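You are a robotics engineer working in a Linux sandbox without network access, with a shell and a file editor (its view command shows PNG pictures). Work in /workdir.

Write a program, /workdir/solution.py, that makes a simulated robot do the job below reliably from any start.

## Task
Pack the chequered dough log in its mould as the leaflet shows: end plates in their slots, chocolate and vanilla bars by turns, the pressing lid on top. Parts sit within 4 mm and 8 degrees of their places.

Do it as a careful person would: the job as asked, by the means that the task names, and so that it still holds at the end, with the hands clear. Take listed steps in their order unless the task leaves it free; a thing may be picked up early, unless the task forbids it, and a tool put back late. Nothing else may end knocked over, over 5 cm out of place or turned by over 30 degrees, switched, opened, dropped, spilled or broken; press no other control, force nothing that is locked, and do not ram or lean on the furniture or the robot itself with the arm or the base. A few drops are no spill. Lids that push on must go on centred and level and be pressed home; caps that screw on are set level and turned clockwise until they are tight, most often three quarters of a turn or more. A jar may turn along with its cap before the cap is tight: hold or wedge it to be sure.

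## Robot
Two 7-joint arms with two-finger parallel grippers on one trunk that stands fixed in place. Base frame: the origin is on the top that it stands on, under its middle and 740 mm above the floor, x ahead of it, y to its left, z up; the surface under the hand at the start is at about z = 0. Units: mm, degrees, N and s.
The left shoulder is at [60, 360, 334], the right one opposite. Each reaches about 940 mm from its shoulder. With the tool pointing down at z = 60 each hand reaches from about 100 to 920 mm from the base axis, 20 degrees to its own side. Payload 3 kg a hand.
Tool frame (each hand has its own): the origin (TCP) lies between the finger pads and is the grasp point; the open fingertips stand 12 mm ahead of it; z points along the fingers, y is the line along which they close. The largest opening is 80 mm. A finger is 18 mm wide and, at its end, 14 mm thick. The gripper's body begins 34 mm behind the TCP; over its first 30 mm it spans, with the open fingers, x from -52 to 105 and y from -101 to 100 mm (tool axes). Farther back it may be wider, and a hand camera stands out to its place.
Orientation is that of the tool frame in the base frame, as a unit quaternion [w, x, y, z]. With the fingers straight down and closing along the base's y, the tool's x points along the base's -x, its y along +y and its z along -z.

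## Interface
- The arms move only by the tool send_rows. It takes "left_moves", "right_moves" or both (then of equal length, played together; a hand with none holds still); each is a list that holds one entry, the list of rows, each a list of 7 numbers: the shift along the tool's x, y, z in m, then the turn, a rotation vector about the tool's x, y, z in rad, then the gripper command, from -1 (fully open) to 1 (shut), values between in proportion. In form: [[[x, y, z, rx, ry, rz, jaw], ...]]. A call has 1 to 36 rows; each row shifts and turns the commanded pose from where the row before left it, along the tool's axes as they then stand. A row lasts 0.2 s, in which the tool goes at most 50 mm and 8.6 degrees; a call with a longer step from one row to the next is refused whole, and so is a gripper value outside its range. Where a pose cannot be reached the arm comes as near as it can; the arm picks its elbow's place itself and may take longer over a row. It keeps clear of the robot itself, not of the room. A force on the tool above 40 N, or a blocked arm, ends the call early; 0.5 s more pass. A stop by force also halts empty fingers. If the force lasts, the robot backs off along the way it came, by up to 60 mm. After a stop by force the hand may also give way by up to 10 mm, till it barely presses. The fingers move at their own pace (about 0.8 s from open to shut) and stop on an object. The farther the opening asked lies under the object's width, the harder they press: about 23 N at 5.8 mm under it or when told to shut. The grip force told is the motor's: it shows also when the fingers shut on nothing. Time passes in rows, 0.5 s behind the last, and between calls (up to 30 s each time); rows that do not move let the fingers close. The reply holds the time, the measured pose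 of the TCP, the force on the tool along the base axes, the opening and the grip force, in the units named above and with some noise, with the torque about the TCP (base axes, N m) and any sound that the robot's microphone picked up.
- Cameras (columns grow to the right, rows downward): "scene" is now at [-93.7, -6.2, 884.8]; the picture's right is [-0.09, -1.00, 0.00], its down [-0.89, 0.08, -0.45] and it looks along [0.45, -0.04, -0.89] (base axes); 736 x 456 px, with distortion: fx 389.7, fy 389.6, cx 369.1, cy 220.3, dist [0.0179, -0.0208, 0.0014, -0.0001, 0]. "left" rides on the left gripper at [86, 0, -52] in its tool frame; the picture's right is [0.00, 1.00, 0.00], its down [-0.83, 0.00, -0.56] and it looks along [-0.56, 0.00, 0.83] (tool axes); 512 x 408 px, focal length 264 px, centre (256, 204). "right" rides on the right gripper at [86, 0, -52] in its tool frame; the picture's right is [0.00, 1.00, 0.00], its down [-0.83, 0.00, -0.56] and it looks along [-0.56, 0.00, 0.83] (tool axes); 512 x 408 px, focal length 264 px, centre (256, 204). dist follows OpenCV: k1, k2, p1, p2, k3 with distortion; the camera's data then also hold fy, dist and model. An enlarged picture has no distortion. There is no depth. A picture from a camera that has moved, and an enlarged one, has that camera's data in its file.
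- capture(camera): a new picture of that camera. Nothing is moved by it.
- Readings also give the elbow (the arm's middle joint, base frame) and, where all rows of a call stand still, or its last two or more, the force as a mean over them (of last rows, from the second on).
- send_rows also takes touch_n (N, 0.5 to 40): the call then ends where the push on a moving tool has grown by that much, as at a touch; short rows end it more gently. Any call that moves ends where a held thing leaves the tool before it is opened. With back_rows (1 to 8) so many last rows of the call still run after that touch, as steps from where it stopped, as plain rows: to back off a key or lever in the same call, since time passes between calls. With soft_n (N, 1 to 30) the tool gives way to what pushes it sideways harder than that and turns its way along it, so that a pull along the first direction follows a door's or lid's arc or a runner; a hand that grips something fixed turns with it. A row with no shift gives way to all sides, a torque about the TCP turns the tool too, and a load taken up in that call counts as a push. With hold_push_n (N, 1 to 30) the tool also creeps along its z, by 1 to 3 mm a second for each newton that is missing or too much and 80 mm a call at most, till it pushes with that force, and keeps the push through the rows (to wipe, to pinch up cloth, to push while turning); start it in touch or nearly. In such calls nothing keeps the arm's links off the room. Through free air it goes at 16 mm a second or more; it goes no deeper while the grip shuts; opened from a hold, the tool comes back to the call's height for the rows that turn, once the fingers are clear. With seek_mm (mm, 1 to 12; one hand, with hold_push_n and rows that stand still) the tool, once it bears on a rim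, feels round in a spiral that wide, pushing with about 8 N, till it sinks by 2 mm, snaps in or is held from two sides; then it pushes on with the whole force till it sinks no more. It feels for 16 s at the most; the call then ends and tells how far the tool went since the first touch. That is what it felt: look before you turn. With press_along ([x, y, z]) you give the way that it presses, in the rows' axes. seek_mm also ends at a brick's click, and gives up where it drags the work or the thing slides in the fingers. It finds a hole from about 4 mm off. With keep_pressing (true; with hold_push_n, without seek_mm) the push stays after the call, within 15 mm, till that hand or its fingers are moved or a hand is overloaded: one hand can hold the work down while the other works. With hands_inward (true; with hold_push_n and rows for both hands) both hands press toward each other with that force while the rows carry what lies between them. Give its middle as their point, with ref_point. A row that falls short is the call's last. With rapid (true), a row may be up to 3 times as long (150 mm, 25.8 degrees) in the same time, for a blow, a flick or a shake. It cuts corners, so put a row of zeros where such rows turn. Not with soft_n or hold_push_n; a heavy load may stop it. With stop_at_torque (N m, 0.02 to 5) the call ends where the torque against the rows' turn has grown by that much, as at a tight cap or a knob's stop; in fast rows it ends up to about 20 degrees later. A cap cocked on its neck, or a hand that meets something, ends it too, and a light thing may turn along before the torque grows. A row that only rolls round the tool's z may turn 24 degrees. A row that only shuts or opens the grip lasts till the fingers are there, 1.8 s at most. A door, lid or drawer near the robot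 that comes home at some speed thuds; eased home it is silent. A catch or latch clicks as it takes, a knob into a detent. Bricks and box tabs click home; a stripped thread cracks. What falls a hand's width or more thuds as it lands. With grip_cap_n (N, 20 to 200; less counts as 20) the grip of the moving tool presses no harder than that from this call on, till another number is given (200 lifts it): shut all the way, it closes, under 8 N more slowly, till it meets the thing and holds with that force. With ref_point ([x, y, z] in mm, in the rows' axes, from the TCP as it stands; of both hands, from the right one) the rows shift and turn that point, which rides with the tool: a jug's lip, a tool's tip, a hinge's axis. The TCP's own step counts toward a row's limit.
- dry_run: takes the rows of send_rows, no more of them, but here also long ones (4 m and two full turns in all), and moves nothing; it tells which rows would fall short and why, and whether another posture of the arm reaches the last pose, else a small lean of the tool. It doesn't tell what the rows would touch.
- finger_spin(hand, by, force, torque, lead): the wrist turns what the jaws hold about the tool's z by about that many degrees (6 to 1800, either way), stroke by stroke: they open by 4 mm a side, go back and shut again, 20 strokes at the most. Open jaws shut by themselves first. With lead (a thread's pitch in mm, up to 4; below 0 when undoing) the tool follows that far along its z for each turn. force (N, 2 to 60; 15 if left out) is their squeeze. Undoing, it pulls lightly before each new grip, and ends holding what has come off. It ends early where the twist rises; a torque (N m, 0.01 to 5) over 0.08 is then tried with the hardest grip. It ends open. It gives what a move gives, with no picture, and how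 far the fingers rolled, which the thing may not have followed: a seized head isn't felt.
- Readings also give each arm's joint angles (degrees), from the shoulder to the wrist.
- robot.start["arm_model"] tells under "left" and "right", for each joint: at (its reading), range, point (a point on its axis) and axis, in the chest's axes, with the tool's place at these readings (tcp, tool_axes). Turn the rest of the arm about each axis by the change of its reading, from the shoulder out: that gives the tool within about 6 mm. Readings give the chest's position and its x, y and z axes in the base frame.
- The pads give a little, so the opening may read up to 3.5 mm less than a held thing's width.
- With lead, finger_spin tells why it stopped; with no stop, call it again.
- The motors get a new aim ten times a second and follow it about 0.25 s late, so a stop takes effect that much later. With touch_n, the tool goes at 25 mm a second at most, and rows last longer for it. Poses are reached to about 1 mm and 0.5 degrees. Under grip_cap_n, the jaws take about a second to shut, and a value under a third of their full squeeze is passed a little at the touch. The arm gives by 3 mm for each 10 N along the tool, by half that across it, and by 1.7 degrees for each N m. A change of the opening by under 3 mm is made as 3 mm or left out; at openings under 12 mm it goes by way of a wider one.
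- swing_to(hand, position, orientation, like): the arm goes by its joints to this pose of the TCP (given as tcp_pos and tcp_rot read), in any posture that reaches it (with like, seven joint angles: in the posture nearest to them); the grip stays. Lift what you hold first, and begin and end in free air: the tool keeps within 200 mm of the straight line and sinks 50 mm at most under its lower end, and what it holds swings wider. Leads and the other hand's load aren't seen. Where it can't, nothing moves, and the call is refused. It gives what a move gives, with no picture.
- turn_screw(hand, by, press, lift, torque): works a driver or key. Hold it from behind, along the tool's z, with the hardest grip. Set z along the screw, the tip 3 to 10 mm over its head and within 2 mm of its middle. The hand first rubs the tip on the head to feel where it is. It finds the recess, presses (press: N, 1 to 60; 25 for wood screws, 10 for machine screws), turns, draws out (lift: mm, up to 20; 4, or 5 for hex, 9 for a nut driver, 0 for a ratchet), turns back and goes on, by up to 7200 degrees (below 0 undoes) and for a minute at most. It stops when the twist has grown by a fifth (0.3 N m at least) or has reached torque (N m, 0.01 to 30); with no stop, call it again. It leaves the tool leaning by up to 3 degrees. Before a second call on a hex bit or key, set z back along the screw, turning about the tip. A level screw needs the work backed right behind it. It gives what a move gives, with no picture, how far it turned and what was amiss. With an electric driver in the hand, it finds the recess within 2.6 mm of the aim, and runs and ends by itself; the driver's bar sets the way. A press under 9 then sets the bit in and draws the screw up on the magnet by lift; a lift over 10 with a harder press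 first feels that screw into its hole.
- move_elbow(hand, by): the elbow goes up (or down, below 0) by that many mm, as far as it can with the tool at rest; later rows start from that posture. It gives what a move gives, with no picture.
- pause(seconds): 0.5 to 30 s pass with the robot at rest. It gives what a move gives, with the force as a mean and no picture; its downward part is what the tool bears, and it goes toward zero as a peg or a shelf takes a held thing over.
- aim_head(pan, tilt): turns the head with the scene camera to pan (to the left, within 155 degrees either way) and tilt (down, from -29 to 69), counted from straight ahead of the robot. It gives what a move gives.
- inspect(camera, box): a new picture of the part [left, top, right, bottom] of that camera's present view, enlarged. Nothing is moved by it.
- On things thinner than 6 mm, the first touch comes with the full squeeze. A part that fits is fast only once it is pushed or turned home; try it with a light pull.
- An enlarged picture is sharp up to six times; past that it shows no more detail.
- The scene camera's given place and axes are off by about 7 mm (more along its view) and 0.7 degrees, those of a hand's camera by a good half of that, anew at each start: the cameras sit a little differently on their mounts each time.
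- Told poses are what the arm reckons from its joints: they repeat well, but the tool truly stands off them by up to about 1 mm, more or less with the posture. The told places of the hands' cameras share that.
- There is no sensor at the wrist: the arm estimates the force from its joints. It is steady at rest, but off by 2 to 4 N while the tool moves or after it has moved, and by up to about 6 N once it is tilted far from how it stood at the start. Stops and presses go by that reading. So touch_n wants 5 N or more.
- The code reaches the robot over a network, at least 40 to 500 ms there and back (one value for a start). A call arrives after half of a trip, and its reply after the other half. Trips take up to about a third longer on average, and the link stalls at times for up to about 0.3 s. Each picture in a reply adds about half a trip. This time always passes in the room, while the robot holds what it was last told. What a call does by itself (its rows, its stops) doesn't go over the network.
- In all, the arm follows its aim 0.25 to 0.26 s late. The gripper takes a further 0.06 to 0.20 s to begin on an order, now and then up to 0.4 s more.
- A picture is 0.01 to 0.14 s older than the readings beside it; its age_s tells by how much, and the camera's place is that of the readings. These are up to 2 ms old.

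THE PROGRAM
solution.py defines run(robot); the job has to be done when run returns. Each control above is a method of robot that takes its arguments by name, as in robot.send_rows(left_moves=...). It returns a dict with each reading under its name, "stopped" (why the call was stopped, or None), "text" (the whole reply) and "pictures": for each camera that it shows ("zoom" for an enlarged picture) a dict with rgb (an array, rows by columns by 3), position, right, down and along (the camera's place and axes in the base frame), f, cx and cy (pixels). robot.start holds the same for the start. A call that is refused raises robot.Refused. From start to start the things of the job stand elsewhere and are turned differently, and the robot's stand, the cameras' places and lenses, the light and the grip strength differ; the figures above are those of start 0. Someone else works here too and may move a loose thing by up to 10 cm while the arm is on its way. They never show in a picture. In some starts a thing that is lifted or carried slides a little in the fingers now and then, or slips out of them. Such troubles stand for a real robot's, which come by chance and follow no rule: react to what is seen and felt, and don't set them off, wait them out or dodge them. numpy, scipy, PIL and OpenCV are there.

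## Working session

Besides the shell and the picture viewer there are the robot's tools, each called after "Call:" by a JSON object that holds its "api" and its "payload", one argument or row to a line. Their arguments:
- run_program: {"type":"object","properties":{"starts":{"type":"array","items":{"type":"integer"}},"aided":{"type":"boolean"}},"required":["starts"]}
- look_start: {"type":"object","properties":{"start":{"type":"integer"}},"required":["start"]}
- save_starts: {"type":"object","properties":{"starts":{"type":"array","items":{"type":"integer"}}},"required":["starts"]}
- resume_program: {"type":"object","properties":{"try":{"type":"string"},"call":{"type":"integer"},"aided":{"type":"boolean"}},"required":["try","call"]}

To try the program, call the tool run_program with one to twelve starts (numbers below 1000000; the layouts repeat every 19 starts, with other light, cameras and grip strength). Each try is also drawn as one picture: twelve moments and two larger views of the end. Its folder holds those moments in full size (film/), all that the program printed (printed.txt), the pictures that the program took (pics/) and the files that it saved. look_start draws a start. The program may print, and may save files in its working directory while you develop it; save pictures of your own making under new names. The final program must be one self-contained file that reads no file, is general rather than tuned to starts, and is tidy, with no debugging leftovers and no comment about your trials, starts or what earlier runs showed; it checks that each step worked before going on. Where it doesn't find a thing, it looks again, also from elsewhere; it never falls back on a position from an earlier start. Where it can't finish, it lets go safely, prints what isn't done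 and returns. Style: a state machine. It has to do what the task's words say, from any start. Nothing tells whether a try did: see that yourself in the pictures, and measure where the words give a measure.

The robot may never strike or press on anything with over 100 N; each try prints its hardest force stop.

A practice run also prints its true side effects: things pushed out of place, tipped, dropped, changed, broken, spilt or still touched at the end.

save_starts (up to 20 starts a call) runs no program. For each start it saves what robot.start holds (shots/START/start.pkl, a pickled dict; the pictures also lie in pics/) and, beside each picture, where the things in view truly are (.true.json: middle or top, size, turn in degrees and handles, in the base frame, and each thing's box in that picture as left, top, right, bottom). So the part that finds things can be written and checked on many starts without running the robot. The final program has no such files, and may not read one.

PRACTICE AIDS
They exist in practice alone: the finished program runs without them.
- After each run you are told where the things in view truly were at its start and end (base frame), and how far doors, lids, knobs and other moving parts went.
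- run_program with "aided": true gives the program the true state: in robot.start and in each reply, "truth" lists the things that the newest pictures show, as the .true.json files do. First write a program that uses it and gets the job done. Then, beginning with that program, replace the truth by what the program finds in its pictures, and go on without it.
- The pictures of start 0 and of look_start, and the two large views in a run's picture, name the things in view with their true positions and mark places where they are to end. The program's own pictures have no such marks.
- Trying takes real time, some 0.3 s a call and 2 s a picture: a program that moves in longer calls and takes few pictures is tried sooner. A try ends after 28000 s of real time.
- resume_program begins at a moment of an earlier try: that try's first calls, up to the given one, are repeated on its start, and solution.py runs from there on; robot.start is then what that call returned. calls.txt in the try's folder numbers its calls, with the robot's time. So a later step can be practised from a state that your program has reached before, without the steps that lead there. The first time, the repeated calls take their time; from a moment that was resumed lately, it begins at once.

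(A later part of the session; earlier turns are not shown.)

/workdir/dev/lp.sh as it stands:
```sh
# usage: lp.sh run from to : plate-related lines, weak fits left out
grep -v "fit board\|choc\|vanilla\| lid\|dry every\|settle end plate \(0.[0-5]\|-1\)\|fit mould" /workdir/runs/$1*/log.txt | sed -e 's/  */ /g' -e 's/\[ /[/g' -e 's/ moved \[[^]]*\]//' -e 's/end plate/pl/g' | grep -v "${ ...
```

Call:
{"api": "run_program", "payload": {
  "starts": [4,17],
  "aided": true
}}

```text
start 4: the program ran to its end; ended at 525 s after 302 calls; force stops 0; side effects: none; picture: runs/026_start4/film.png
truly, at the start (base frame, mm): chocolate dough bar middle [223.0, 182.0, 18.0], turned 91.0 degrees; vanilla dough bar middle [253.0, -107.0, 19.0], turned 172.0 degrees; chocolate dough bar middle [285.0, 294.0, 19.0], turned -121.0 degrees; vanilla dough bar middle [281.0, -175.0, 19.0], turned 6.0 degrees; chocolate dough bar middle [350.0, 306.0, 19.0], turned -89.0 degrees; vanilla dough bar middle [286.0, -229.0, 19.0], turned 6.0 degrees; chocolate dough bar middle [392.0, 227.0, 19.0], turned 94.0 degrees; vanilla dough bar middle [228.0, -329.0, 17.0], turned -138.0 degrees; chocolate dough bar middle [485.0, 327.0, 18.0], turned -131.0 degrees; end plate middle [398.0, -246.0, 51.0], turned -84.0 degrees; end plate middle [458.0, -240.0, 51.0], turned -84.0 degrees; pressing lid middle [416.0, -134.0, 28.0], turned 6.0 degrees; leaflet middle [646.0, 25.0, 133.0], turned -92.0 degrees; mould parts board middle [353.0, -195.0, 12.0], turned -84.0 degrees; log mould middle [370.0, 50.0, 43.0], turned -90.0 degrees; dough bar board middle [350.0, 306.0, 5.0], turned -89.0 degrees
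truly, at the end (base frame, mm): chocolate dough bar middle [223.0, 182.0, 18.0], turned 91.0 degrees; vanilla dough bar middle [253.0, -107.0, 19.0], turned 172.0 degrees; chocolate dough bar middle [285.0, 294.0, 19.0], turned -121.0 degrees; vanilla dough bar middle [281.0, -175.0, 19.0], turned 6.0 degrees; chocolate dough bar middle [350.0, 306.0, 19.0], turned -89.0 degrees; vanilla dough bar middle [286.0, -229.0, 19.0], turned 6.0 degrees; chocolate dough bar middle [392.0, 227.0, 19.0], turned 94.0 degrees; vanilla dough bar middle [228.0, -329.0, 17.0], turned -138.0 degrees; chocolate dough bar middle [485.0, 327.0, 18.0], turned -131.0 degrees; end plate middle [370.0, 115.0, 61.0], turned 0.0 degrees; end plate middle [478.0, -59.0, 13.0], turned 32.0 degrees; pressing lid middle [416.0, -134.0, 28.0], turned 5.0 degrees
setback in bring: let go on purpose
setback in bring: let go on purpose
not done: end plate 2, bar 1 of layer 1, bar 2 of layer 1, bar 3 of layer 1, bar 1 of layer 2, bar 2 of layer 2, bar 3 of layer 2, bar 1 of layer 3, bar 2 of layer 3, bar 3 of layer 3, pressing lid

start 17: the program ran to its end; ended at 448 s after 227 calls; force stops 0; side effects: none; picture: runs/026_start17/film.png
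truly, at the start (base frame, mm): chocolate dough bar middle [243.0, 230.0, 19.0], turned -109.0 degrees; vanilla dough bar middle [290.0, -130.0, 19.0], turned 0.0 degrees; chocolate dough bar middle [287.0, 370.0, 19.0], turned -110.0 degrees; vanilla dough bar middle [249.0, -172.0, 19.0], turned -8.0 degrees; chocolate dough bar middle [368.0, 327.0, 19.0], turned -93.0 degrees; vanilla dough bar middle [232.0, -246.0, 19.0], turned 165.0 degrees; chocolate dough bar middle [430.0, 265.0, 19.0], turned 61.0 degrees; vanilla dough bar middle [315.0, -315.0, 19.0], turned 18.0 degrees; chocolate dough bar middle [499.0, 400.0, 19.0], turned 38.0 degrees; end plate middle [400.0, -265.0, 51.0], turned -90.0 degrees; end plate middle [460.0, -265.0, 51.0], turned -90.0 degrees; pressing lid middle [398.0, -116.0, 28.0], turned -85.0 degrees; leaflet middle [632.0, 17.0, 133.0], turned -87.0 degrees; mould parts board middle [360.0, -210.0, 12.0], turned -90.0 degrees; dough bar board middle [368.0, 327.0, 5.0], turned -93.0 degrees; log mould middle [370.0, 50.0, 43.0], turned -90.0 degrees
truly, at the end (base frame, mm): chocolate dough bar middle [243.0, 230.0, 19.0], turned -109.0 degrees; vanilla dough bar middle [290.0, -130.0, 19.0], turned 0.0 degrees; chocolate dough bar middle [287.0, 370.0, 19.0], turned -110.0 degrees; vanilla dough bar middle [246.0, -172.0, 19.0], turned -9.0 degrees; chocolate dough bar middle [368.0, 327.0, 19.0], turned -93.0 degrees; vanilla dough bar middle [232.0, -246.0, 19.0], turned 165.0 degrees; chocolate dough bar middle [430.0, 265.0, 19.0], turned 61.0 degrees; vanilla dough bar middle [315.0, -315.0, 19.0], turned 18.0 degrees; chocolate dough bar middle [499.0, 400.0, 19.0], turned 38.0 degrees; end plate middle [370.0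, -14.0, 61.0], turned 0.0 degrees; end plate middle [370.0, 114.0, 61.0], turned 0.0 degrees; pressing lid middle [398.0, -116.0, 28.0], turned -85.0 degrees
setback in bring: let go on purpose
setback in bring: let go on purpose
not done: bar 1 of layer 1, bar 2 of layer 1, bar 3 of layer 1, bar 1 of layer 2, bar 2 of layer 2, bar 3 of layer 2, bar 1 of layer 3, bar 2 of layer 3, bar 3 of layer 3, pressing lid
```

```bash
cd /workdir; ls; ls runs | tail -20; wc -l src/*; cat build.sh; sh dev/lp.sh 026_start4 14 120
```

```text
__pycache__
build.sh
dev
pics
runs
shots
solution.py
src
src_024
start0
021_start0
021_start1
021_start3
021_start5
021_start8
021_start9
022_start0
023_start0
023_start1
024_start12
024_start14
024_start15
024_start16
024_start2
024_start3
025_start17
025_start4
025_start5
026_start17
026_start4
  254 src/a_geometry.py
  163 src/b_shapes.py
  377 src/c_vision.py
  131 src/d_bench.py
  141 src/e_arm.py
  326 src/f_plan.py
  339 src/g_job.py
 1731 total
cd /workdir; if [ "$1" = final ]; then cat src/*.py > solution.py; elif [ "$1" = drop ]; then cat src/*.py dev/debug.py dev/drop.py > solution.py; else cat src/*.py dev/debug.py > solution.py; fi; python -m py_compile solution.py && wc -l solution.py
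choose #29 t=55 cpu=36 None
 plan right [458.7 -241.9 50.9] cost 3 [0. 0. 33. 0. 0. 0.] 15 0
approach #29 t=55 cpu=36 pl 1
 #33 swing right [11. -26. 7. 154. 4. 52. -81.] off 1.3
 v36 settle pl 1.00 at [458.9 -240.1 50.9] err [0.9 -0.1 -0.1] -0.2 tilt 0.0/0 
 v36 settle pl 0.95 at [399. -246.2 50.9] err [1. -0.2 -0.1] -0.3 tilt 0.1/0 
close_in #37 t=95 cpu=36 pl 1
 v39 settle pl 0.84 at [458.3 -237.3 50.9] err [0.3 2.7 -0.1] -0.3 tilt 0.1/0 
grasp #40 t=99 cpu=37 pl 1
 v46 settle_held pl 0.94 at [457.8 -239.4 162.7] err [0.8 -0.4 -0.3] -0.4 tilt 0.1/1 
 HARNESS let go at [405. -28.4 195. ] u=0.67
recover #49 t=115 cpu=38 pl 1
put_back #50 t=117 cpu=38 pl 1
choose #55 t=129 cpu=38 pl 1
revisit #55 t=129 cpu=38 pl 1
 #60 swing right [-36. 40. 88. 134. -50. 57. -184.] off 0.3
check #60 t=139 cpu=38 pl 1
 v62 best_fit pl 0.39 at [370.5 114.2 61.5] err [-107.5 173.2 48.5] -31.6 tilt 0.1/90 
choose #64 t=143 cpu=38 pl 1
search #64 t=143 cpu=38 pl 1
 v76 settle pl 0.93 at [399.9 -247.9 50.9] err [1.9 -1.9 -0.1] -0.9 tilt 0.1/0 
 #79 swing right [-60. 1. 95. 137. -1. 43. 116.] off 4.1
 v81 best_fit pl 0.96 at [479.2 -59.2 12.6] err [1.2 -0.2 -0.4] -0.5 tilt 89.6/90 TUMBLED 
 examined pl [462. -74. 25.]
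choose #85 t=181 cpu=42 pl 1
 plan right [399. -246.2 50.9] cost 13 [0. 0. 33. 0. 0. 0.] 15 0
approach #85 t=181 cpu=42 pl 1
 #88 swing right [-29. -55. 48. 160. 41. 69. -109.] off 0.3
 v91 settle pl 0.94 at [399.1 -246. 50.9] err [1.1 -0. -0.1] -0.2 tilt 0.1/0 
close_in #92 t=193 cpu=43 pl 1
 v94 settle pl 0.86 at [398.7 -246.4 50.9] err [0.7 -0.4 -0.1] -0.6 tilt 0.1/0 
grasp #95 t=197 cpu=44 pl 1
 v101 settle_held pl 0.94 at [398.8 -247. 163. ] err [-0.2 -1. -0. ] 0.2 tilt 0.2/0 
 HARNESS let go at [375.9 35.4 195.1] u=0.83
recover #104 t=214 cpu=45 pl 1
put_back #105 t=216 cpu=45 pl 1
choose #110 t=229 cpu=45 pl 1
revisit #110 t=229 cpu=45 pl 1
 #114 swing right [-35. 40. 88. 134. -51. 57. -184.] off 0.4
check #114 t=238 cpu=45 pl 1
 v116 best_fit pl 0.35 at [370.6 114.2 61.1] err [133.6 100.2 58.1] -77.0 tilt 0.0/90 
choose #118 t=241 cpu=45 pl 1
search #118 t=241 cpu=45 pl 1
 #132 swing left [13. -36. 55. 158. 39. 51. -44.] off 1.6
 v134 best_fit pl 1.00 at [237.8 12.8 2.9] err [0.8 -1.2 -0.1] -0.6 tilt 89.9/90 TUMBLED 
 examined pl [216. 34. 25.]
choose #138 t=275 cpu=49 pl 1
 plan right [237.8 12.8 2.7] cost 23 [-0. -11.4 32.5 69.3 -69.3 69.3] 75 0
approach #138 t=275 cpu=51 pl 1
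 #143 swing right [32. -24. 40. 160. 23. 41. -115.] off 1.9
 v146 settle pl 1.00 at [237.5 13.8 2.9] err [0.5 -0.2 -0.1] -0.4 tilt 89.9/90 TUMBLED 
close_in #147 t=293 cpu=51 pl 1
 v149 settle pl 1.00 at [237.6 13.6 2.6] err [0.6 -0.4 -0.4] -0.3 tilt 89.8/90 TUMBLED 
grasp #150 t=296 cpu=51 pl 1
 v156 settle_held pl 0.99 at [238. 14.4 124. ] err [-0. 0.4 -0. ] 0.3 tilt 89.9/90 TUMBLED 
bring #156 t=306 cpu=51 pl 1
 v159 settle_held pl 1.00 at [369.5 100.9 93.5] err [0.5 -0.1 -0.5] -0.2 tilt 89.8/90 TUMBLED 
lower #159 t=311 cpu=52 pl 1
choose #166 t=321 cpu=52 pl 1
 plan left [370.3 101.7 88.4] cost 34 [0. -10.9 -34.2 100.8 100.8 -41.8] 75 0
approach #166 t=321 cpu=52 pl 1
 #171 swing left [-20. 40. 49. 92. -6. 100. 34.] off 2.6
 v174 settle pl 1.00 at [370.5 101. 88.4] err [0.5 -1. -0.6] -0.2 tilt 89.9/90 TUMBLED 
close_in #175 t=337 cpu=52 pl 1
 v177 settle pl 1.00 at [370.8 101.1 88.6] err [0.8 -0.9 -0.4] -0.3 tilt 89.9/90 TUMBLED 
grasp #178 t=340 cpu=52 pl 1
 v184 settle_held pl 0.98 at [370.1 100.4 126.6] err [1.1 -1.6 -0.4] -0.6 tilt 89.6/90 TUMBLED 
bring #184 t=349 cpu=52 pl 1
 v188 settle_held pl 1.00 at [370.4 115.4 132.9] err [1.4 -0.6 -0.1] -0.3 tilt 0.3/179 TUMBLED 
lower #188 t=362 cpu=53 pl 1
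check #195 t=373 cpu=53 pl 1
 v197 best_fit pl 0.92 at [371. 113.4 61.4] err [1. -1.6 0.4] 0.1 tilt 0.1/180 
choose #199 t=378 cpu=53 pl 1
choose #199 t=378 cpu=53 pl 1
search #199 t=378 cpu=55 pl 2
choose #212 t=397 cpu=56 pl 2
search #212 t=397 cpu=58 pl 2
choose #218 t=405 cpu=59 pl 2
search #218 t=405 cpu=61 pl 2
choose #224 t=413 cpu=63 pl 2
search #224 t=413 cpu=65 pl 2
choose #230 t=421 cpu=66 pl 2
search #230 t=421 cpu=68 pl 2
choose #236 t=429 cpu=70 pl 2
search #236 t=429 cpu=71 pl 2
choose #242 t=437 cpu=74 pl 2
search #242 t=437 cpu=75 pl 2
choose #248 t=445 cpu=77 pl 2
search #248 t=445 cpu=79 pl 2
choose #254 t=454 cpu=81 pl 2
search #254 t=454 cpu=83 pl 2
choose #260 t=462 cpu=85 pl 2
search #260 t=462 cpu=87 pl 2
choose #266 t=470 cpu=89 pl 2
search #266 t=470 cpu=90 pl 2
choose #272 t=479 cpu=93 pl 2
search #272 t=479 cpu=95 pl 2
choose #278 t=488 cpu=97 pl 2
search #278 t=488 cpu=99 pl 2
choose #284 t=496 cpu=101 pl 2
search #284 t=496 cpu=102 pl 2
choose #290 t=504 cpu=104 pl 2
search #290 t=504 cpu=106 pl 2
choose #296 t=512 cpu=108 pl 2
search #296 t=512 cpu=110 pl 2
choose #302 t=521 cpu=112 pl 2
finish #302 t=521 cpu=112 pl 2
```

```bash
cd /workdir; cat src/a_geometry.py src/b_shapes.py src/c_vision.py
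```

```text
"""Packs the chequered dough log: two end plates, nine bars by turns, then the pressing lid.

Lengths are in mm, angles in degrees. Poses are 4 x 4 matrices in the base frame.
"""
import collections
import contextlib
import functools
import itertools

import cv2
import numpy as np
from scipy.optimize import linprog
from scipy.spatial import ConvexHull
from scipy.spatial.transform import Rotation

X, Y, Z = np.eye(3)
SIGNS = (-1, 1)


# ---------------------------------------------------------------- geometry

def unit(v):
    v = np.asarray(v, float)
    return v / np.maximum(np.linalg.norm(v, axis=-1, keepdims=True), 1e-12)


def dot(a, b):
    return np.sum(a * b, axis=-1)


def apply(R, v):
    return np.einsum('...ij,...j->...i', R, v)


def turn(axis, degrees):
    """Rotation matrix (or a stack of them) about a unit axis."""
    K, a = np.cross(np.eye(3), axis), np.radians(degrees)[..., None, None]
    return np.eye(3) + np.sin(a) * K + (1 - np.cos(a)) * (K @ K)


def turn_vector(R):
    return Rotation.from_matrix(R).as_rotvec(degrees=True)


def turn_by(vector):
    return Rotation.from_rotvec(vector, degrees=True).as_matrix()


def angle_about(axis, a, b):
    """The turn about an axis that takes direction a to direction b."""
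    return np.degrees(np.arctan2(dot(axis, np.cross(a, b)), dot(a, b) - dot(axis, a) * dot(axis, b)))


def frame(p=(0, 0, 0), R=np.eye(3)):
    T = np.eye(4)
    T[:3, :3], T[:3, 3] = R, p
    return T


def flat(x, y, z, yaw=0.0):
    return frame((x, y, z), turn(Z, yaw))


def inverse(T):
    return frame(-T[:3, :3].T @ T[:3, 3], T[:3, :3].T)


def carry(T, points):
    return np.asarray(points, float) @ T[:3, :3].T + T[:3, 3]


def raised(T, by):
    return frame((0, 0, by)) @ T


def at_height(T, z):
    return raised(T, z - T[2, 3])


def yaw_of(T):
    return angle_about(Z, X, T[:3, 0])


def levelled(T):
    return flat(*T[:3, 3], yaw_of(T))


def tilt_of(T):
    return np.degrees(np.arccos(min(1.0, abs(T[2, 2]))))


def apart(A, B):
    """Distance and angle between two poses."""
    return np.linalg.norm(A[:3, 3] - B[:3, 3]), np.linalg.norm(turn_vector(A[:3, :3].T @ B[:3, :3]))


def between(A, B, share):
    return frame(A[:3, 3] + share * (B - A)[:3, 3], A[:3, :3] @ turn_by(share * turn_vector(A[:3, :3].T @ B[:3, :3])))


def glide(way, step=25.0, twist=7.5):
    """Poses in even, straight steps through the corners of a way, without its first."""
    poses = []
    for A, B in zip(way, way[1:]):
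        n = int(np.ceil(max(*np.divide(apart(A, B), (step, twist)), 1)))
        poses += [between(A, B, share) for share in np.arange(1, n + 1) / n]
    return poses


DOWNWARD = frame(R=np.diag([-1.0, 1, -1]))
TWINS = np.array([frame(R=np.diag(signs)) for signs in ((1, 1, 1), (-1, -1, 1), (1, -1, -1), (-1, 1, -1))])     # a box looks the same so


def nearest_twin(pose, to):
    """Of a pose and the same turned end for end or upside down, the one that is turned most like another."""
    return min(pose @ TWINS, key=lambda twin: apart(twin, to)[1])


class Boxes:
    """A set of boxes, each with a pose and half sizes: the bulk of things, to keep clear of."""

    def __init__(self, poses=(), halves=()):
        self.poses, self.halves = np.reshape(poses, (-1, 4, 4)), np.reshape(halves, (-1, 3))

    @classmethod
    def spanning(cls, *spans):
        """Boxes from their (low, high) along x, y and z."""
        spans = np.array(spans, float)
        return cls([frame(s.mean(1)) for s in spans], np.ptp(spans, axis=2) / 2)

    def __add__(self, other):
        return Boxes(np.concatenate([self.poses, other.poses]), np.concatenate([self.halves, other.halves]))

    def at(self, *poses):
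        """A copy of these boxes at each of the poses."""
        return Boxes(np.array(poses)[:, None] @ self.poses, np.tile(self.halves, (len(poses), 1)))

    @property
    def corners(self):
        local = self.halves[:, None] * list(itertools.product(SIGNS, repeat=3))
        return (apply(self.poses[:, None, :3, :3], local) + self.poses[:, None, :3, 3]).reshape(-1, 3)

    def grown(self, by):
        return Boxes(self.poses, self.halves + by)

    def tall(self):
        """The table, and the boxes that are high enough for an arm's links to meet."""
        keep = self.corners[:, 2].reshape(-1, 8).max(1) > 40
        return Boxes(self.poses[keep], self.halves[keep]) + TABLE

    def local(self, points):
        return np.einsum('bji,...bj->...bi', self.poses[:, :3, :3], points[..., None, :] - self.poses[:, :3, 3])

    def distance(self, points):
        """From each point to the nearest box."""
        return np.linalg.norm(np.maximum(np.abs(self.local(points)) - self.halves, 0), axis=-1).min(-1, initial=1e3)

    def top(self, points):
        """At each point, how high the boxes reach that begin under it; 0 where there are none."""
        ends = np.stack([sign * self.halves - self.local(points) for sign in SIGNS]) / (self.poses[:, 2, :3] + 1e-9)
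        low, high = ends.min(0).max(-1), ends.max(0).min(-1)
        return np.where(low < np.minimum(high, 0), high + points[..., 2:], 0).max(-1, initial=0)

    def gap(self, other, far=60.0):
        """The least gap to other boxes by their separating planes, below 0 where they overlap."""
        offset = other.poses[None, :, :3, 3] - self.poses[:, None, :3, 3]
        reach = np.linalg.norm(self.halves, axis=1)[:, None] + np.linalg.norm(other.halves, axis=1)
        i, j = np.nonzero(np.linalg.norm(offset, axis=2) - reach < far)
        A, B = self.poses[i, :3, :3], other.poses[j, :3, :3]
        a, b = A.swapaxes(1, 2), B.swapaxes(1, 2)
        crossed = np.cross(a[:, :, None], b[:, None]).reshape(-1, 9, 3)
        crossed = np.where(np.linalg.norm(crossed, axis=2, keepdims=True) > 1e-3, unit(crossed), a[:, :1])
        n = np.concatenate([a, b, crossed], 1)
        gaps = np.abs(apply(n, offset[i, j])) - apply(np.abs(n @ A), self.halves[i]) - apply(np.abs(n @ B), other.halves[j])
        return gaps.max(1, initial=-1e3).min(initial=far)


TABLE = Boxes.spanning(((-2000, 2000), (-2000, 2000), (-100, 0)))


def two_turns(w1, w2, a, b, sign):
    """Angles about the square axes w2, then w1, that take vector a to vector b."""
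    s, t = dot(w1, b), dot(w2, a)
    with np.errstate(invalid='ignore'):
        u = sign * np.sqrt(dot(a, a) - s * s - t * t)
    c = s[..., None] * w1 + t[..., None] * w2 + u[..., None] * np.cross(w1, w2)
    return angle_about(w1, c, b), angle_about(w2, a, c)


class Kinematics:
    """Forward and inverse kinematics of one arm, from the robot's own description."""

    def __init__(self, model, chest):
        self.at = np.array(model['at'], float)
        self.low, self.high = np.array(model['range'], float).T
        self.point = np.array(model['point'], float) + chest
        self.axis = unit(model['axis'])
        self.tcp = np.array(model['tcp'], float) + chest
        self.tool = Rotation.from_matrix(np.array(model['tool_axes'], float).T).as_matrix()

    def forward(self, q):
        """Joint points, joint axes, TCP and tool axes for a stack of postures."""
        q = np.atleast_2d(q)
        R, t = np.tile(np.eye(3), (len(q), 1, 1)), np.zeros((len(q), 3))
        points, axes = [], []
        for j in range(7):
            points.append(R @ self.point[j] + t)
            axes.append(R @ self.axis[j])
            R = R @ turn(self.axis[j], q[:, j] - self.at[j])
            t = points[-1] - R @ self.point[j]
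        return np.stack(points, 1), np.stack(axes, 1), R @ self.tcp + t, R @ self.tool

    def poses(self, q):
        return [frame(p, R) for p, R in zip(*self.forward(q)[2:])]

    def postures(self, T, step=5.0):
        """All postures within the joint ranges that reach a pose, for each step of the last joint."""
        w, (S, E, W, F) = self.axis, self.point[[1, 3, 5, 6]]
        R = T[:3, :3] @ self.tool.T
        d7 = np.arange(self.low[6], self.high[6], step) - self.at[6]
        G = R @ turn(w[6], -d7)
        wrist = T[:3, 3] + R @ (F - self.tcp) + G @ (W - F)
        a, b = np.linalg.norm(S - E), np.linalg.norm(W - E)
        cosine = (a * a + b * b - dot(wrist - S, wrist - S)) / (2 * a * b)
        ok = np.abs(cosine) < 1
        d7, G, wrist = d7[ok], G[ok], wrist[ok]
        bend = angle_about(w[3], S - E, W - E)
        d4 = np.sign(bend) * np.degrees(np.arccos(cosine[ok])) - bend
        R4 = turn(w[3], d4)
        shoulder = E - W + apply(R4.swapaxes(1, 2), S - E)
        found = []
        for flip in SIGNS:
            d5, d6 = two_turns(w[4], w[5], apply(G.swapaxes(1, 2), S - wrist), shoulder, flip)
            rest = G @ (R4 @ turn(w[4], np.nan_to_num(d5)) @ turn(w[5], np.nan_to_num(d6))).swapaxes(1, 2)
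            for side in SIGNS:
                d1, d2 = two_turns(w[0], w[1], w[2], rest @ w[2], side)
                first = turn(w[0], np.nan_to_num(d1)) @ turn(w[1], np.nan_to_num(d2))
                d3 = angle_about(w[2], w[1], first.swapaxes(1, 2) @ rest @ w[1])
                found.append(np.stack([d1, d2, d3, d4, d5, d6, d7], 1) + self.at)
        middle = (self.low + self.high) / 2
        q = (np.concatenate(found) - middle + 180) % 360 - 180 + middle
        return q[self.slack(q) > 0]

    def slack(self, q):
        """Degrees to the nearest joint limit."""
        return np.minimum(q - self.low, self.high - q).min(-1)

    def step(self, chain, T):
        """The least joint motion that takes the tool of each chain (as forward gives them) to a near pose."""
        points, axes, tcp, tool = chain
        spin = np.cross(tool.swapaxes(1, 2), T[:3, :3].T).sum(1) / 2
        miss = np.hstack([(T[:3, 3] - tcp) / 300, spin])
        J = np.concatenate([np.cross(axes, tcp[:, None] - points) / 300, axes], 2)
        return np.degrees(J @ np.linalg.solve(J.swapaxes(1, 2) @ J + 1e-4 * np.eye(6), miss[..., None]))[..., 0]


# ---------------------------------------------------------------- the things of the job

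def block(*spans, bevel=0.0):
    """Corners of a box from its (low, high) along x, y and z, with all edges bevelled."""
    spans = np.array(spans, float)
    half = np.ptp(spans, axis=1) / 2 - bevel * (1 - np.eye(3))
    return np.concatenate([spans.mean(1) + half * s for s in itertools.product(SIGNS, repeat=3)])


def faces_of(corners):
    """The planes (outward normal, offset) that bound a convex solid."""
    return np.unique(ConvexHull(corners).equations.round(7) + 0.0, axis=0)


class Edges:
    """Evenly spread points on the edges of convex solids, each with the two faces that meet there."""

    def __init__(self, solids, spacing):
        rows = []
        for corners in solids:
            faces = faces_of(corners)
            on = np.abs(corners @ faces[:, :3].T + faces[:, 3]) < 1e-3
            for i, j in itertools.combinations(range(len(faces)), 2):
                ends, along = corners[on[:, i] & on[:, j]], unit(np.cross(faces[i, :3], faces[j, :3]))
                length = np.ptp(ends @ along) if len(ends) else 0
                n = max(int(length / spacing + 0.6), 9 * (length > 4 * spacing))
                rows += [(ends[np.argmin(ends @ along)] + along * length * (k + 0.5) / n, along, faces[i, :3], faces[j, :3])
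                         for k in range(n)]
        self.point, self.along, self.first, self.second = np.array(rows).swapaxes(0, 1)

    def facing(self, eye):
        """How far an eye (or each of a stack) stands before the first and the second face."""
        return [eye @ n.T - dot(n, self.point) for n in (self.first, self.second)]


class Shape:
    """A kind of thing.

    solids: its convex pieces; bulk: boxes round them; outline: a plain solid, or several, to search by;
    tint: the mix of log red, green and blue in which it stands out; creases: whether inner edges show well.
    """

    def __init__(self, name, solids, bulk, outline=None, tint=None, creases=False, spacing=3.0):
        self.name, self.bulk, self.tint, self.creases = name, Boxes.spanning(*bulk), tint, creases
        self.height = -self.bulk.corners[:, 2].min()     # of its origin over what it stands on
        self.faces = [faces_of(s) for s in solids]
        self.edges = Edges(solids, spacing)
        self.outline = Edges(outline or [block(*bulk[0])], 7 * spacing)


class Thing:
    """A shape at a pose, whether it has fallen and may lie anyhow, and from how far it was seen."""

    def __init__(self, shape, pose, tumbled=False):
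        self.shape, self.pose, self.tumbled, self.seen_from = shape, pose, tumbled, np.inf

    @property
    def bulk(self):
        return self.shape.bulk.at(self.pose)

    def hides(self, points, eye, skin):
        """Which of the points this thing, grown by skin, hides from an eye."""
        local, origin = carry(inverse(self.pose), points), carry(inverse(self.pose), eye)
        hidden = np.zeros(len(points), bool)
        for faces in self.shape.faces:
            start = local @ faces[:, :3].T + faces[:, 3] - skin
            rate = (origin - local) @ faces[:, :3].T
            meet = -start / np.where(np.abs(rate) < 1e-9, 1e-9, rate)
            hidden |= np.where(rate < 0, meet, 0).max(1).clip(0) < np.where(rate < 0, 1, meet).min(1).clip(None, 1)
        return hidden


BAR_LENGTH, BAR_SIDE = 120.0, 18.0
FLOOR, RIM = 20.0, 86.0                      # the mould's floor and the tops of its posts
WALL, SLOT, GAP = 28.0, 64.5, 24.0           # from its middle to the walls, the slots and the posts' inner ends
LANE = 18.7                                  # from its middle to that of a side bar
PLATE_HEIGHT, LID_HEIGHT = 82.0, 36.0
PLATE_TOP, BOARD_TOP = FLOOR + PLATE_HEIGHT, 10.0


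def bar_shape(name, tint, width=BAR_SIDE):
    span = [(-size / 2, size / 2) for size in (BAR_LENGTH, width, BAR_SIDE)]
    return Shape(name, [block(*span, bevel=1.5)], [span], tint=tint)


def plate_shape():
    h = PLATE_HEIGHT / 2
    span = (-32.5, 32.5), (-2.5, 2.5), (-h, h)
    solid = np.concatenate([block(*span[:2], (2.5 - h, h - 2.5)), block((-31.3, 31.3), (-1.3, 1.3), span[2])])
    return Shape('end plate', [solid], [span], tint=(-0.5, 0, 0.5))


def lid_shape():
    h = LID_HEIGHT / 2
    slab, handle = ((-60, 60), (-27, 27), (-h, 10 - h)), ((-30, 30), (-9, 9), (10.2 - h, h))
    rounded = block(*handle[:2], (6 - h, h), bevel=3.0).clip((-99, -99, 10.2 - h))
    return Shape('pressing lid', [block(*slab, bevel=2.0), rounded], [slab, handle],
                 outline=[block(*slab[:2], (9 - h, 10 - h)), block(*handle)])


def mould_shape():
    base = (-90, 90), (-55, 55), (0, FLOOR)
    solids, bulk = [block(*base)], [base]
    for a, b in itertools.product(SIGNS, repeat=2):
        for ends, face in (((GAP, SLOT - 3), WALL), ((SLOT - 3, SLOT + 3), WALL + 5), ((SLOT + 3, 80), WALL)):
            section = (face, FLOOR + 0.2), (face, RIM - 3), (face + 2, RIM), (44, RIM), (44, FLOOR + 0.2)
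            solids.append(np.array([(a * x, b * y, z) for x in ends for y, z in section], float))
        bulk.append((sorted((a * GAP, a * 80)), sorted((b * WALL, b * 44)), (FLOOR, RIM)))
< truncated lines 365-523 >
...thing.hides(points[ok] + 0.1 * unit(outward[ok]), eye, 0.0)
        ok[ok] = ~self.inside(thing, points[ok])
        for other in others:
            behind = 30.0 * (other.shape is thing.shape)     # against its own kind, an edge does not show
            ok[ok] = ~other.hides(points[ok] + behind * unit(points[ok] - eye), eye, behind / 20 - 0.3)
        points, along, across = points[ok], along[ok], across[ok]
        grain = carry(inverse(self.pose), points)[:, 2] / self.f
        if not len(points):
            return points, across, grain, grain, grain
        reach = reach + 1.5 * grain[:, None]
        offsets = reach * np.linspace(-1, 1, 25)
        width = np.maximum(reach / 12, 0.8 * grain[:, None])
        spots = (points[:, None, None, None] + across[:, None, None, None] * (offsets[..., None] + width[..., None] * SIGNS)[..., None, None]
                 + along[:, None, None, None] * np.linspace(-1.2, 1.2, 4)[:, None])
        at = self.pixels(carry(inverse(self.pose), spots))[0].astype(np.float32)
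        colour = cv2.remap(self.rgb, at.reshape(len(points), -1, 2), None, cv2.INTER_LINEAR, borderMode=cv2.BORDER_REPLICATE)
        colour = colour.reshape(*at.shape[:-1], 3).mean(3)
        step = (colour[:, :, 0] - colour[:, :, 1]) / colour.mean((1, 2))[:, None]
        strength = np.linalg.norm(step, axis=2)
        if thing.shape.tint is not None:
            strength = np.maximum(0.12 * strength + step @ (thing.shape.tint - np.mean(thing.shape.tint)), 0)
        peak = (strength[:, 1:-1] >= strength[:, :-2]) & (strength[:, 1:-1] > strength[:, 2:])
        k = np.argmax(peak * strength[:, 1:-1] * np.exp(-1.5 * np.linspace(-1, 1, 25)[1:-1] ** 2), 1) + 1
        i = np.arange(len(points))
        before, best, after = strength[i, k - 1], strength[i, k], strength[i, k + 1]
        found = offsets[i, k] + reach[:, 0] / 24 * np.clip((before - after) / np.minimum(before - 2 * best + after, -1e-9), -1, 1)
        return points, across, found, best * peak.any(1), grain

    @staticmethod
    def inside(thing, points):
        """Which points lie where two of the thing's own solids join."""
        local = carry(inverse(thing.pose), points)
        return sum(((local @ f[:, :3].T + f[:, 3]).max(1) < 0.05).astype(int) for f in thing.shape.faces) > 1


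FAINT = 0.03     # the least contrast that counts as an edge


def fit(thing, views, others, spread, reaches=(6, 4, 2.5, 1.5, 1, 0.7), camera_spread=None):
    """Moves a thing till its edges lie on those in the views; gives the share of its visible edges that then do.

    spread tells how far it may be from its first pose, along and about its own axes;
    with camera_spread the camera's correction is found as well. Blur may make an outline a little fat or thin all round.
    """
    first, camera = thing.pose, views[0].camera
    swell = 1e-4 if thing.shape.creases else 0.3
    stiffness = np.array([*spread, *(camera_spread or [1e-4] * 6), swell]) ** -2.0
    for reach in reaches:
        rows, found, grain = [], [], []
        for view in views:
            points, across, offset, contrast, size = view.match(thing, others, reach)
            keep = contrast > FAINT
            terms = []
            for T, sign in ((thing.pose, 1), (view.pose, -1)):
                n = across[keep] @ T[:3, :3]
                terms += [sign * n, sign * np.radians(np.cross(carry(inverse(T), points[keep]), n))]
            rows.append(np.hstack(terms + [size[keep, None]]))
            found.append(offset[keep])
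            grain.append(size[keep])
        J, found, grain = np.vstack(rows), np.concatenate(found), np.concatenate(grain)
        moved = inverse(first) @ thing.pose, np.eye(4) if camera_spread is None else camera.fix
        so_far = np.concatenate([(*T[:3, 3], *turn_vector(T[:3, :3])) for T in moved] + [(0,)])
        change = np.zeros(13)
        for round_ in range(8):
            tolerance = np.maximum(0.12 + 0.4 * grain, reach / (2 + round_))
            weight = 1 / (1 + ((found - J @ change) / tolerance) ** 2) / (2 * tolerance) ** 2
            change = np.linalg.solve(J.T @ (J * weight[:, None]) + np.diag(stiffness), J.T @ (weight * found) - stiffness * so_far)
        thing.pose = thing.pose @ frame(change[:3], turn_by(change[3:6]))
        if camera_spread is not None:
            camera.fix = camera.fix @ frame(change[6:9], turn_by(change[9:12]))
    return support(thing, views, others)


def support(thing, views, others):
    """The share of the thing's visible edges that the views bear out."""
    good = count = 0
    for view in views:
        _, _, offset, contrast, grain = view.match(thing, others, 1.0)
        pixels = (offset / grain)[contrast > FAINT]
        swell = np.clip(np.median(pixels), -1.5, 0.5) if len(pixels) and not thing.shape.creases else 0
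        good += np.sum((contrast > FAINT) & (np.abs(offset - swell * grain) < 0.3 + 0.6 * grain))
        count += len(offset)
    return good / max(count, 25)


SURE = 0.6                  # the support from which a thing counts as seen
FREE = 3, 3, 3, 4, 4, 4     # the spread of a pose about which nothing is taken for granted


def best_fit(thing, views, others, starts, schedules=((1.0, 1.0, 0.7), (3.5, 2.5, 1.5, 1.0, 0.7))):
    """Fits a thing from one first pose and spread after another, to the nearest edges and to the strongest; keeps the best."""
    share, best = -1.0, thing.pose
    for start, spread in starts:
        for reaches in schedules:
            thing.pose = start
            again = fit(thing, views, others, spread, reaches)
            if again > share + 0.02:
                share, best = again, thing.pose
        if share > 0.95:
            break
    thing.pose, thing.seen_from = best, apart(views[0].pose, best)[0]
    return share


def come_to_rest(shape, pose, ground):
    """How a part that is set down level at a pose would lie on the ground there."""
    x, y = shape.bulk.halves[0, :2] - 1.5
    foot = np.array([(u, v, 0) for u in np.linspace(-x, x, 40) for v in np.linspace(-y, y, 4)])
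    level = at_height(levelled(pose), max(pose[2, 3] - shape.height - 3, 3))
    plane = linprog(Z, -(foot + Z), -ground.top(carry(level, foot)), bounds=(None, None)).x
    along, up = unit((1, 0, plane[0])), unit((-plane[0], -plane[1], 1))
    return at_height(level, plane[2] + shape.height / up[2]) @ frame(R=np.stack([along, np.cross(up, along), up], 1))


def resting_poses(shape, pose, eye, ground):
    """The ways that a part may lie on the ground and show to an eye about where the pose does."""
    def on_ray(z):
        return frame((pose[:3, 3] - eye) * (z - pose[2, 3]) / (pose[2, 3] - eye[2])) @ pose

    def rests():
        levels = ground.top(ground.poses[:, :3, 3])[np.linalg.norm((ground.poses - pose)[:, :2, 3], axis=1) < 200]
        heights = sorted({shape.height + 5 * round(level / 5) for level in (0, *levels) if level < 110}, key=lambda z: abs(z - pose[2, 3]))
        for shift, z in itertools.product((0 * X, 6 * X, -6 * X, 5 * Y, -5 * Y, 14 * X, -14 * X), heights):
            rest = come_to_rest(shape, on_ray(z) @ frame(shift), ground)
            if abs(rest[2, 3] - z) < 12 and tilt_of(rest) < 40:
                yield frame(on_ray(rest[2, 3])[:3, 3], rest[:3, :3])
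        if np.linalg.norm(pose[:3, 3] - eye) < 350:     # from near, the size tells the height even if the ground is misjudged
            yield from (levelled(on_ray(shape.height + level)) for level in (0, BOARD_TOP))

    found = []
    for rest in rests():
        if all(max(apart(rest, other)) > 3 for other in found):
            found.append(rest)
            yield rest


def settle(thing, views, others):
    """Fits a thing that is known to a centimetre or two; gives its support."""
    shape, first, view = thing.shape, thing.pose, views[0]

    def lined_up(pose, xs, ys, yaws):
        poses = pose @ np.array([flat(x, y, 0, yaw) for x in xs for y in ys for yaw in yaws])
        return poses[view.likeness(shape, poses, 2 * (ys[1] - ys[0])).argmax()]

    def fixture_starts():
        level, spread = at_height(levelled(first), 0), (10, 10, 0.3 if view.camera.corrected else 15, 0.01, 0.01, 4)
        return (level, spread), (lined_up(level, range(-24, 25, 3), range(-24, 25, 3), (-3, 0, 3)), spread)

    def resting_starts():
        for rest in [first] if shape is PLATE else resting_poses(shape, first, view.pose[:3, 3], bulk_of(others)):
            pose = lined_up(rest, range(-8, 9, 2), np.arange(-9, 10, 1.5), range(-8, 9, 2))
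            for x in (0, -4, 4) if apart(view.pose, pose)[0] < 200 else (0,):
                yield pose @ frame((x, 0, 0)), (5, 5, 0.2, 0.3, 0.2, 4) if tilt_of(rest) < 2 else (5, 5, 0.7, 2, 1.5, 4)

    if shape in FIXTURES:
        return best_fit(thing, views, others, fixture_starts(), [(10, 7, 5, 3, 2, 1.2, 0.8)])
    if thing.tumbled:     # one view cannot tell how it is turned
        return best_fit(thing, views, others, [(first, (1, 1, 1, 0.3, 0.3, 0.3))])
    return best_fit(thing, views, others + stands_of(thing), resting_starts())


def settle_held(part, view, hand):
    """Fits a part that is held, and may have slid or swung between the fingers; gives its support."""
    held, grip, corners = Thing(SQUEEZED.get(part.shape, part.shape), part.pose), inverse(part.pose) @ hand.pose, part.shape.bulk.corners
    by_edges = abs(grip[0, 1]) > 0.7
    spread = (0.5, 2, 2, 3, 0.7, 0.7) if by_edges else (3, 0.5, 1, 0.7, 1.5, 0.7)

    def starts():
        yield part.pose, spread
        pivot = flat(*grip[:3, 3].clip(corners.min(0), corners.max(0)), 90 * by_edges)
        poses = part.pose @ pivot @ np.array([frame(R=turn(Y, pitch)) @ frame((x, 0, z)) for pitch in range(-60, 61, 3)
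                                              for x in range(-30, 31, 2) for z in range(-20, 5, 2)]) @ inverse(pivot)
        yield poses[view.likeness(held.shape, poses, 2).argmax()], spread

    share = best_fit(held, [view], [hand], starts())
    part.pose = held.pose
    return share


def correct_camera(mould, views, spread):
    """Finds the correction of the views' camera on the mould; gives the mould's support."""
    seen, view = Thing(MOULD, mould.pose), views[0]
    settle(seen, [view], [])
    mould.pose = at_height(seen.pose, 0) if spread[0] > 1 else mould.pose
    view.camera.fix = inverse(view.told) @ frame((mould.pose - seen.pose)[:3, 3]) @ view.pose
    share = fit(mould, views, [], spread, (14, 10, 7, 5, 3.5, 2.5, 1.5, 1, 0.7, 0.7), camera_spread=(5, 5, 5, 0.5, 0.5, 0.5))
    view.camera.corrected = share > SURE
    return share


def grid(area, step, heights):
    """Points all over an area (low and high x and y) at some heights."""
    return np.array(list(itertools.product(np.arange(*area[:, 0], step), np.arange(*area[:, 1], step), heights)), float)


def placed(rotations, positions):
    """The poses of each rotation at each position."""
    poses = np.tile([frame(R=R) for R in rotations], (len(positions), 1, 1, 1))
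    poses[..., :3, 3] = positions[:, None]
    return poses.reshape(-1, 4, 4)


def seek(shape, view, area, others, most=1, level=None):
    """Up to so many things of a shape that the view shows in an area, beside the others.

    They are sought on the table and the boards, or else at a given level.
    """
    step, yaws = {MOULD: (10, range(0, 180, 10)), LEAFLET: (14, range(-120, -59, 4)), BOARD: (12, range(55, 126, 5)),
                  PLATE: (10, range(0, 180, 12)), LID: (9, range(0, 180, 10))}.get(shape, (7, range(0, 180, 8)))
    spots = grid(area, step, [0])
    if shape not in FIXTURES:
        spots[:, 2] = shape.height + (level or bulk_of([other for other in others if other.shape is BOARD]).top(spots + 5 * Z))
    spots = spots[view.shows(spots)]
    if most < 1 or not len(spots):
        return []
    poses = placed(turn(Z, np.array(yaws)), spots)
    scores, sure, likely = view.likeness(shape, poses, 0.7 * step), [], {}
    poses, scores = poses[scores > 0.4], scores[scores > 0.4]
    for _ in range(most + 14):
        if len(sure) == most or not len(poses):
            break
        thing = Thing(shape, poses[scores.argmax()])
        far = thing.bulk.distance(poses[:, :3, 3]) > step
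        poses, scores = poses[far], scores[far]
        known = others + sure + list(likely)
        belief = sighting(thing, view, known) if stands_free(thing, view, known, 12) else 0
        if belief > 0.25:
            sure.append(thing)
        elif belief > 0:
            likely[thing] = belief
    return (sure + sorted(likely, key=likely.get, reverse=True))[:most]


def seek_tumbled(shape, views, area, others):
    """A part that has fallen and lies anyhow in an area, from views from several sides; or None."""
    def likeness(poses, margin):
        return sum(view.likeness(shape, poses, margin) for view in views)

    def starts(poses, scores, chance=np.random.default_rng(0)):
        for _ in range(5):
            pose = poses[scores.argmax()]
            scores[(np.abs(dot(poses[:, :3, 0], pose[:3, 0])) > 0.9) & (np.abs(dot(poses[:, :3, 1], pose[:3, 1])) > 0.9)] = -9
            for margin in (7, 5, 3.5, 2.5):
                offsets = chance.normal(size=(1000, 6)) * margin * (0.7, 0.7, 0.7, 1.2, 1.2, 1.2)
                near = pose @ np.array([frame(p, R) for p, R in zip(offsets[:, :3], turn_by(offsets[:, 3:]))])
                best = offsets[np.argsort(likeness(near, margin))[-8:]].mean(0)
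                pose = pose @ frame(best[:3], turn_by(best[3:]))
            yield pose, FREE

    points, attitudes = grid(area, 7, range(3, 125, 7)), Rotation.random(6000, random_state=0).as_matrix()
    attitudes = attitudes[(attitudes[:, 1, 0] > 0) & (attitudes[:, 2, 2] > (shape is not PLATE) * np.abs(attitudes[:, 2, 1]))]
    glow = sum(view.glow(shape, points, [other for other in others if other.shape in (shape, LEAFLET)], 10) for view in views)
    poses = placed(attitudes, points[np.argsort(glow)[-50:]])
    part = Thing(shape, None, tumbled=True)
    if best_fit(part, views, others, starts(poses, likeness(poses, 7))) < 0.7:
        return None
    part.pose = raised(part.pose, -np.clip(part.bulk.gap(bulk_of(others) + TABLE), -1.5, 1.5))
    return part


def stands_free(thing, view, others, play):
    """Whether a thing would be in plain view, and not inside another."""
    shown, whole = (len(view.match(thing, cover, 1.0)[0]) for cover in (others, []))
    return shown > 0.5 * whole and thing.bulk.gap(bulk_of(others)) > -play


def sighting(thing, view, others):
    """Fits a thing to a view, and tells by how much its edges and its colour show better than they have to."""
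    share = settle(thing, [view], others)
    colour = view.likeness(thing.shape, thing.pose[None], 4)[0]
    least, both = (0.35, 0.85) if thing.shape is BOARD else (0.4, 1.1) if thing.shape in FIXTURES else (0.5, 1.35)
    return share + colour - both if min(share, colour) > least and stands_free(thing, view, others, 4 + 20 * (thing.shape in FIXTURES)) else -1
```

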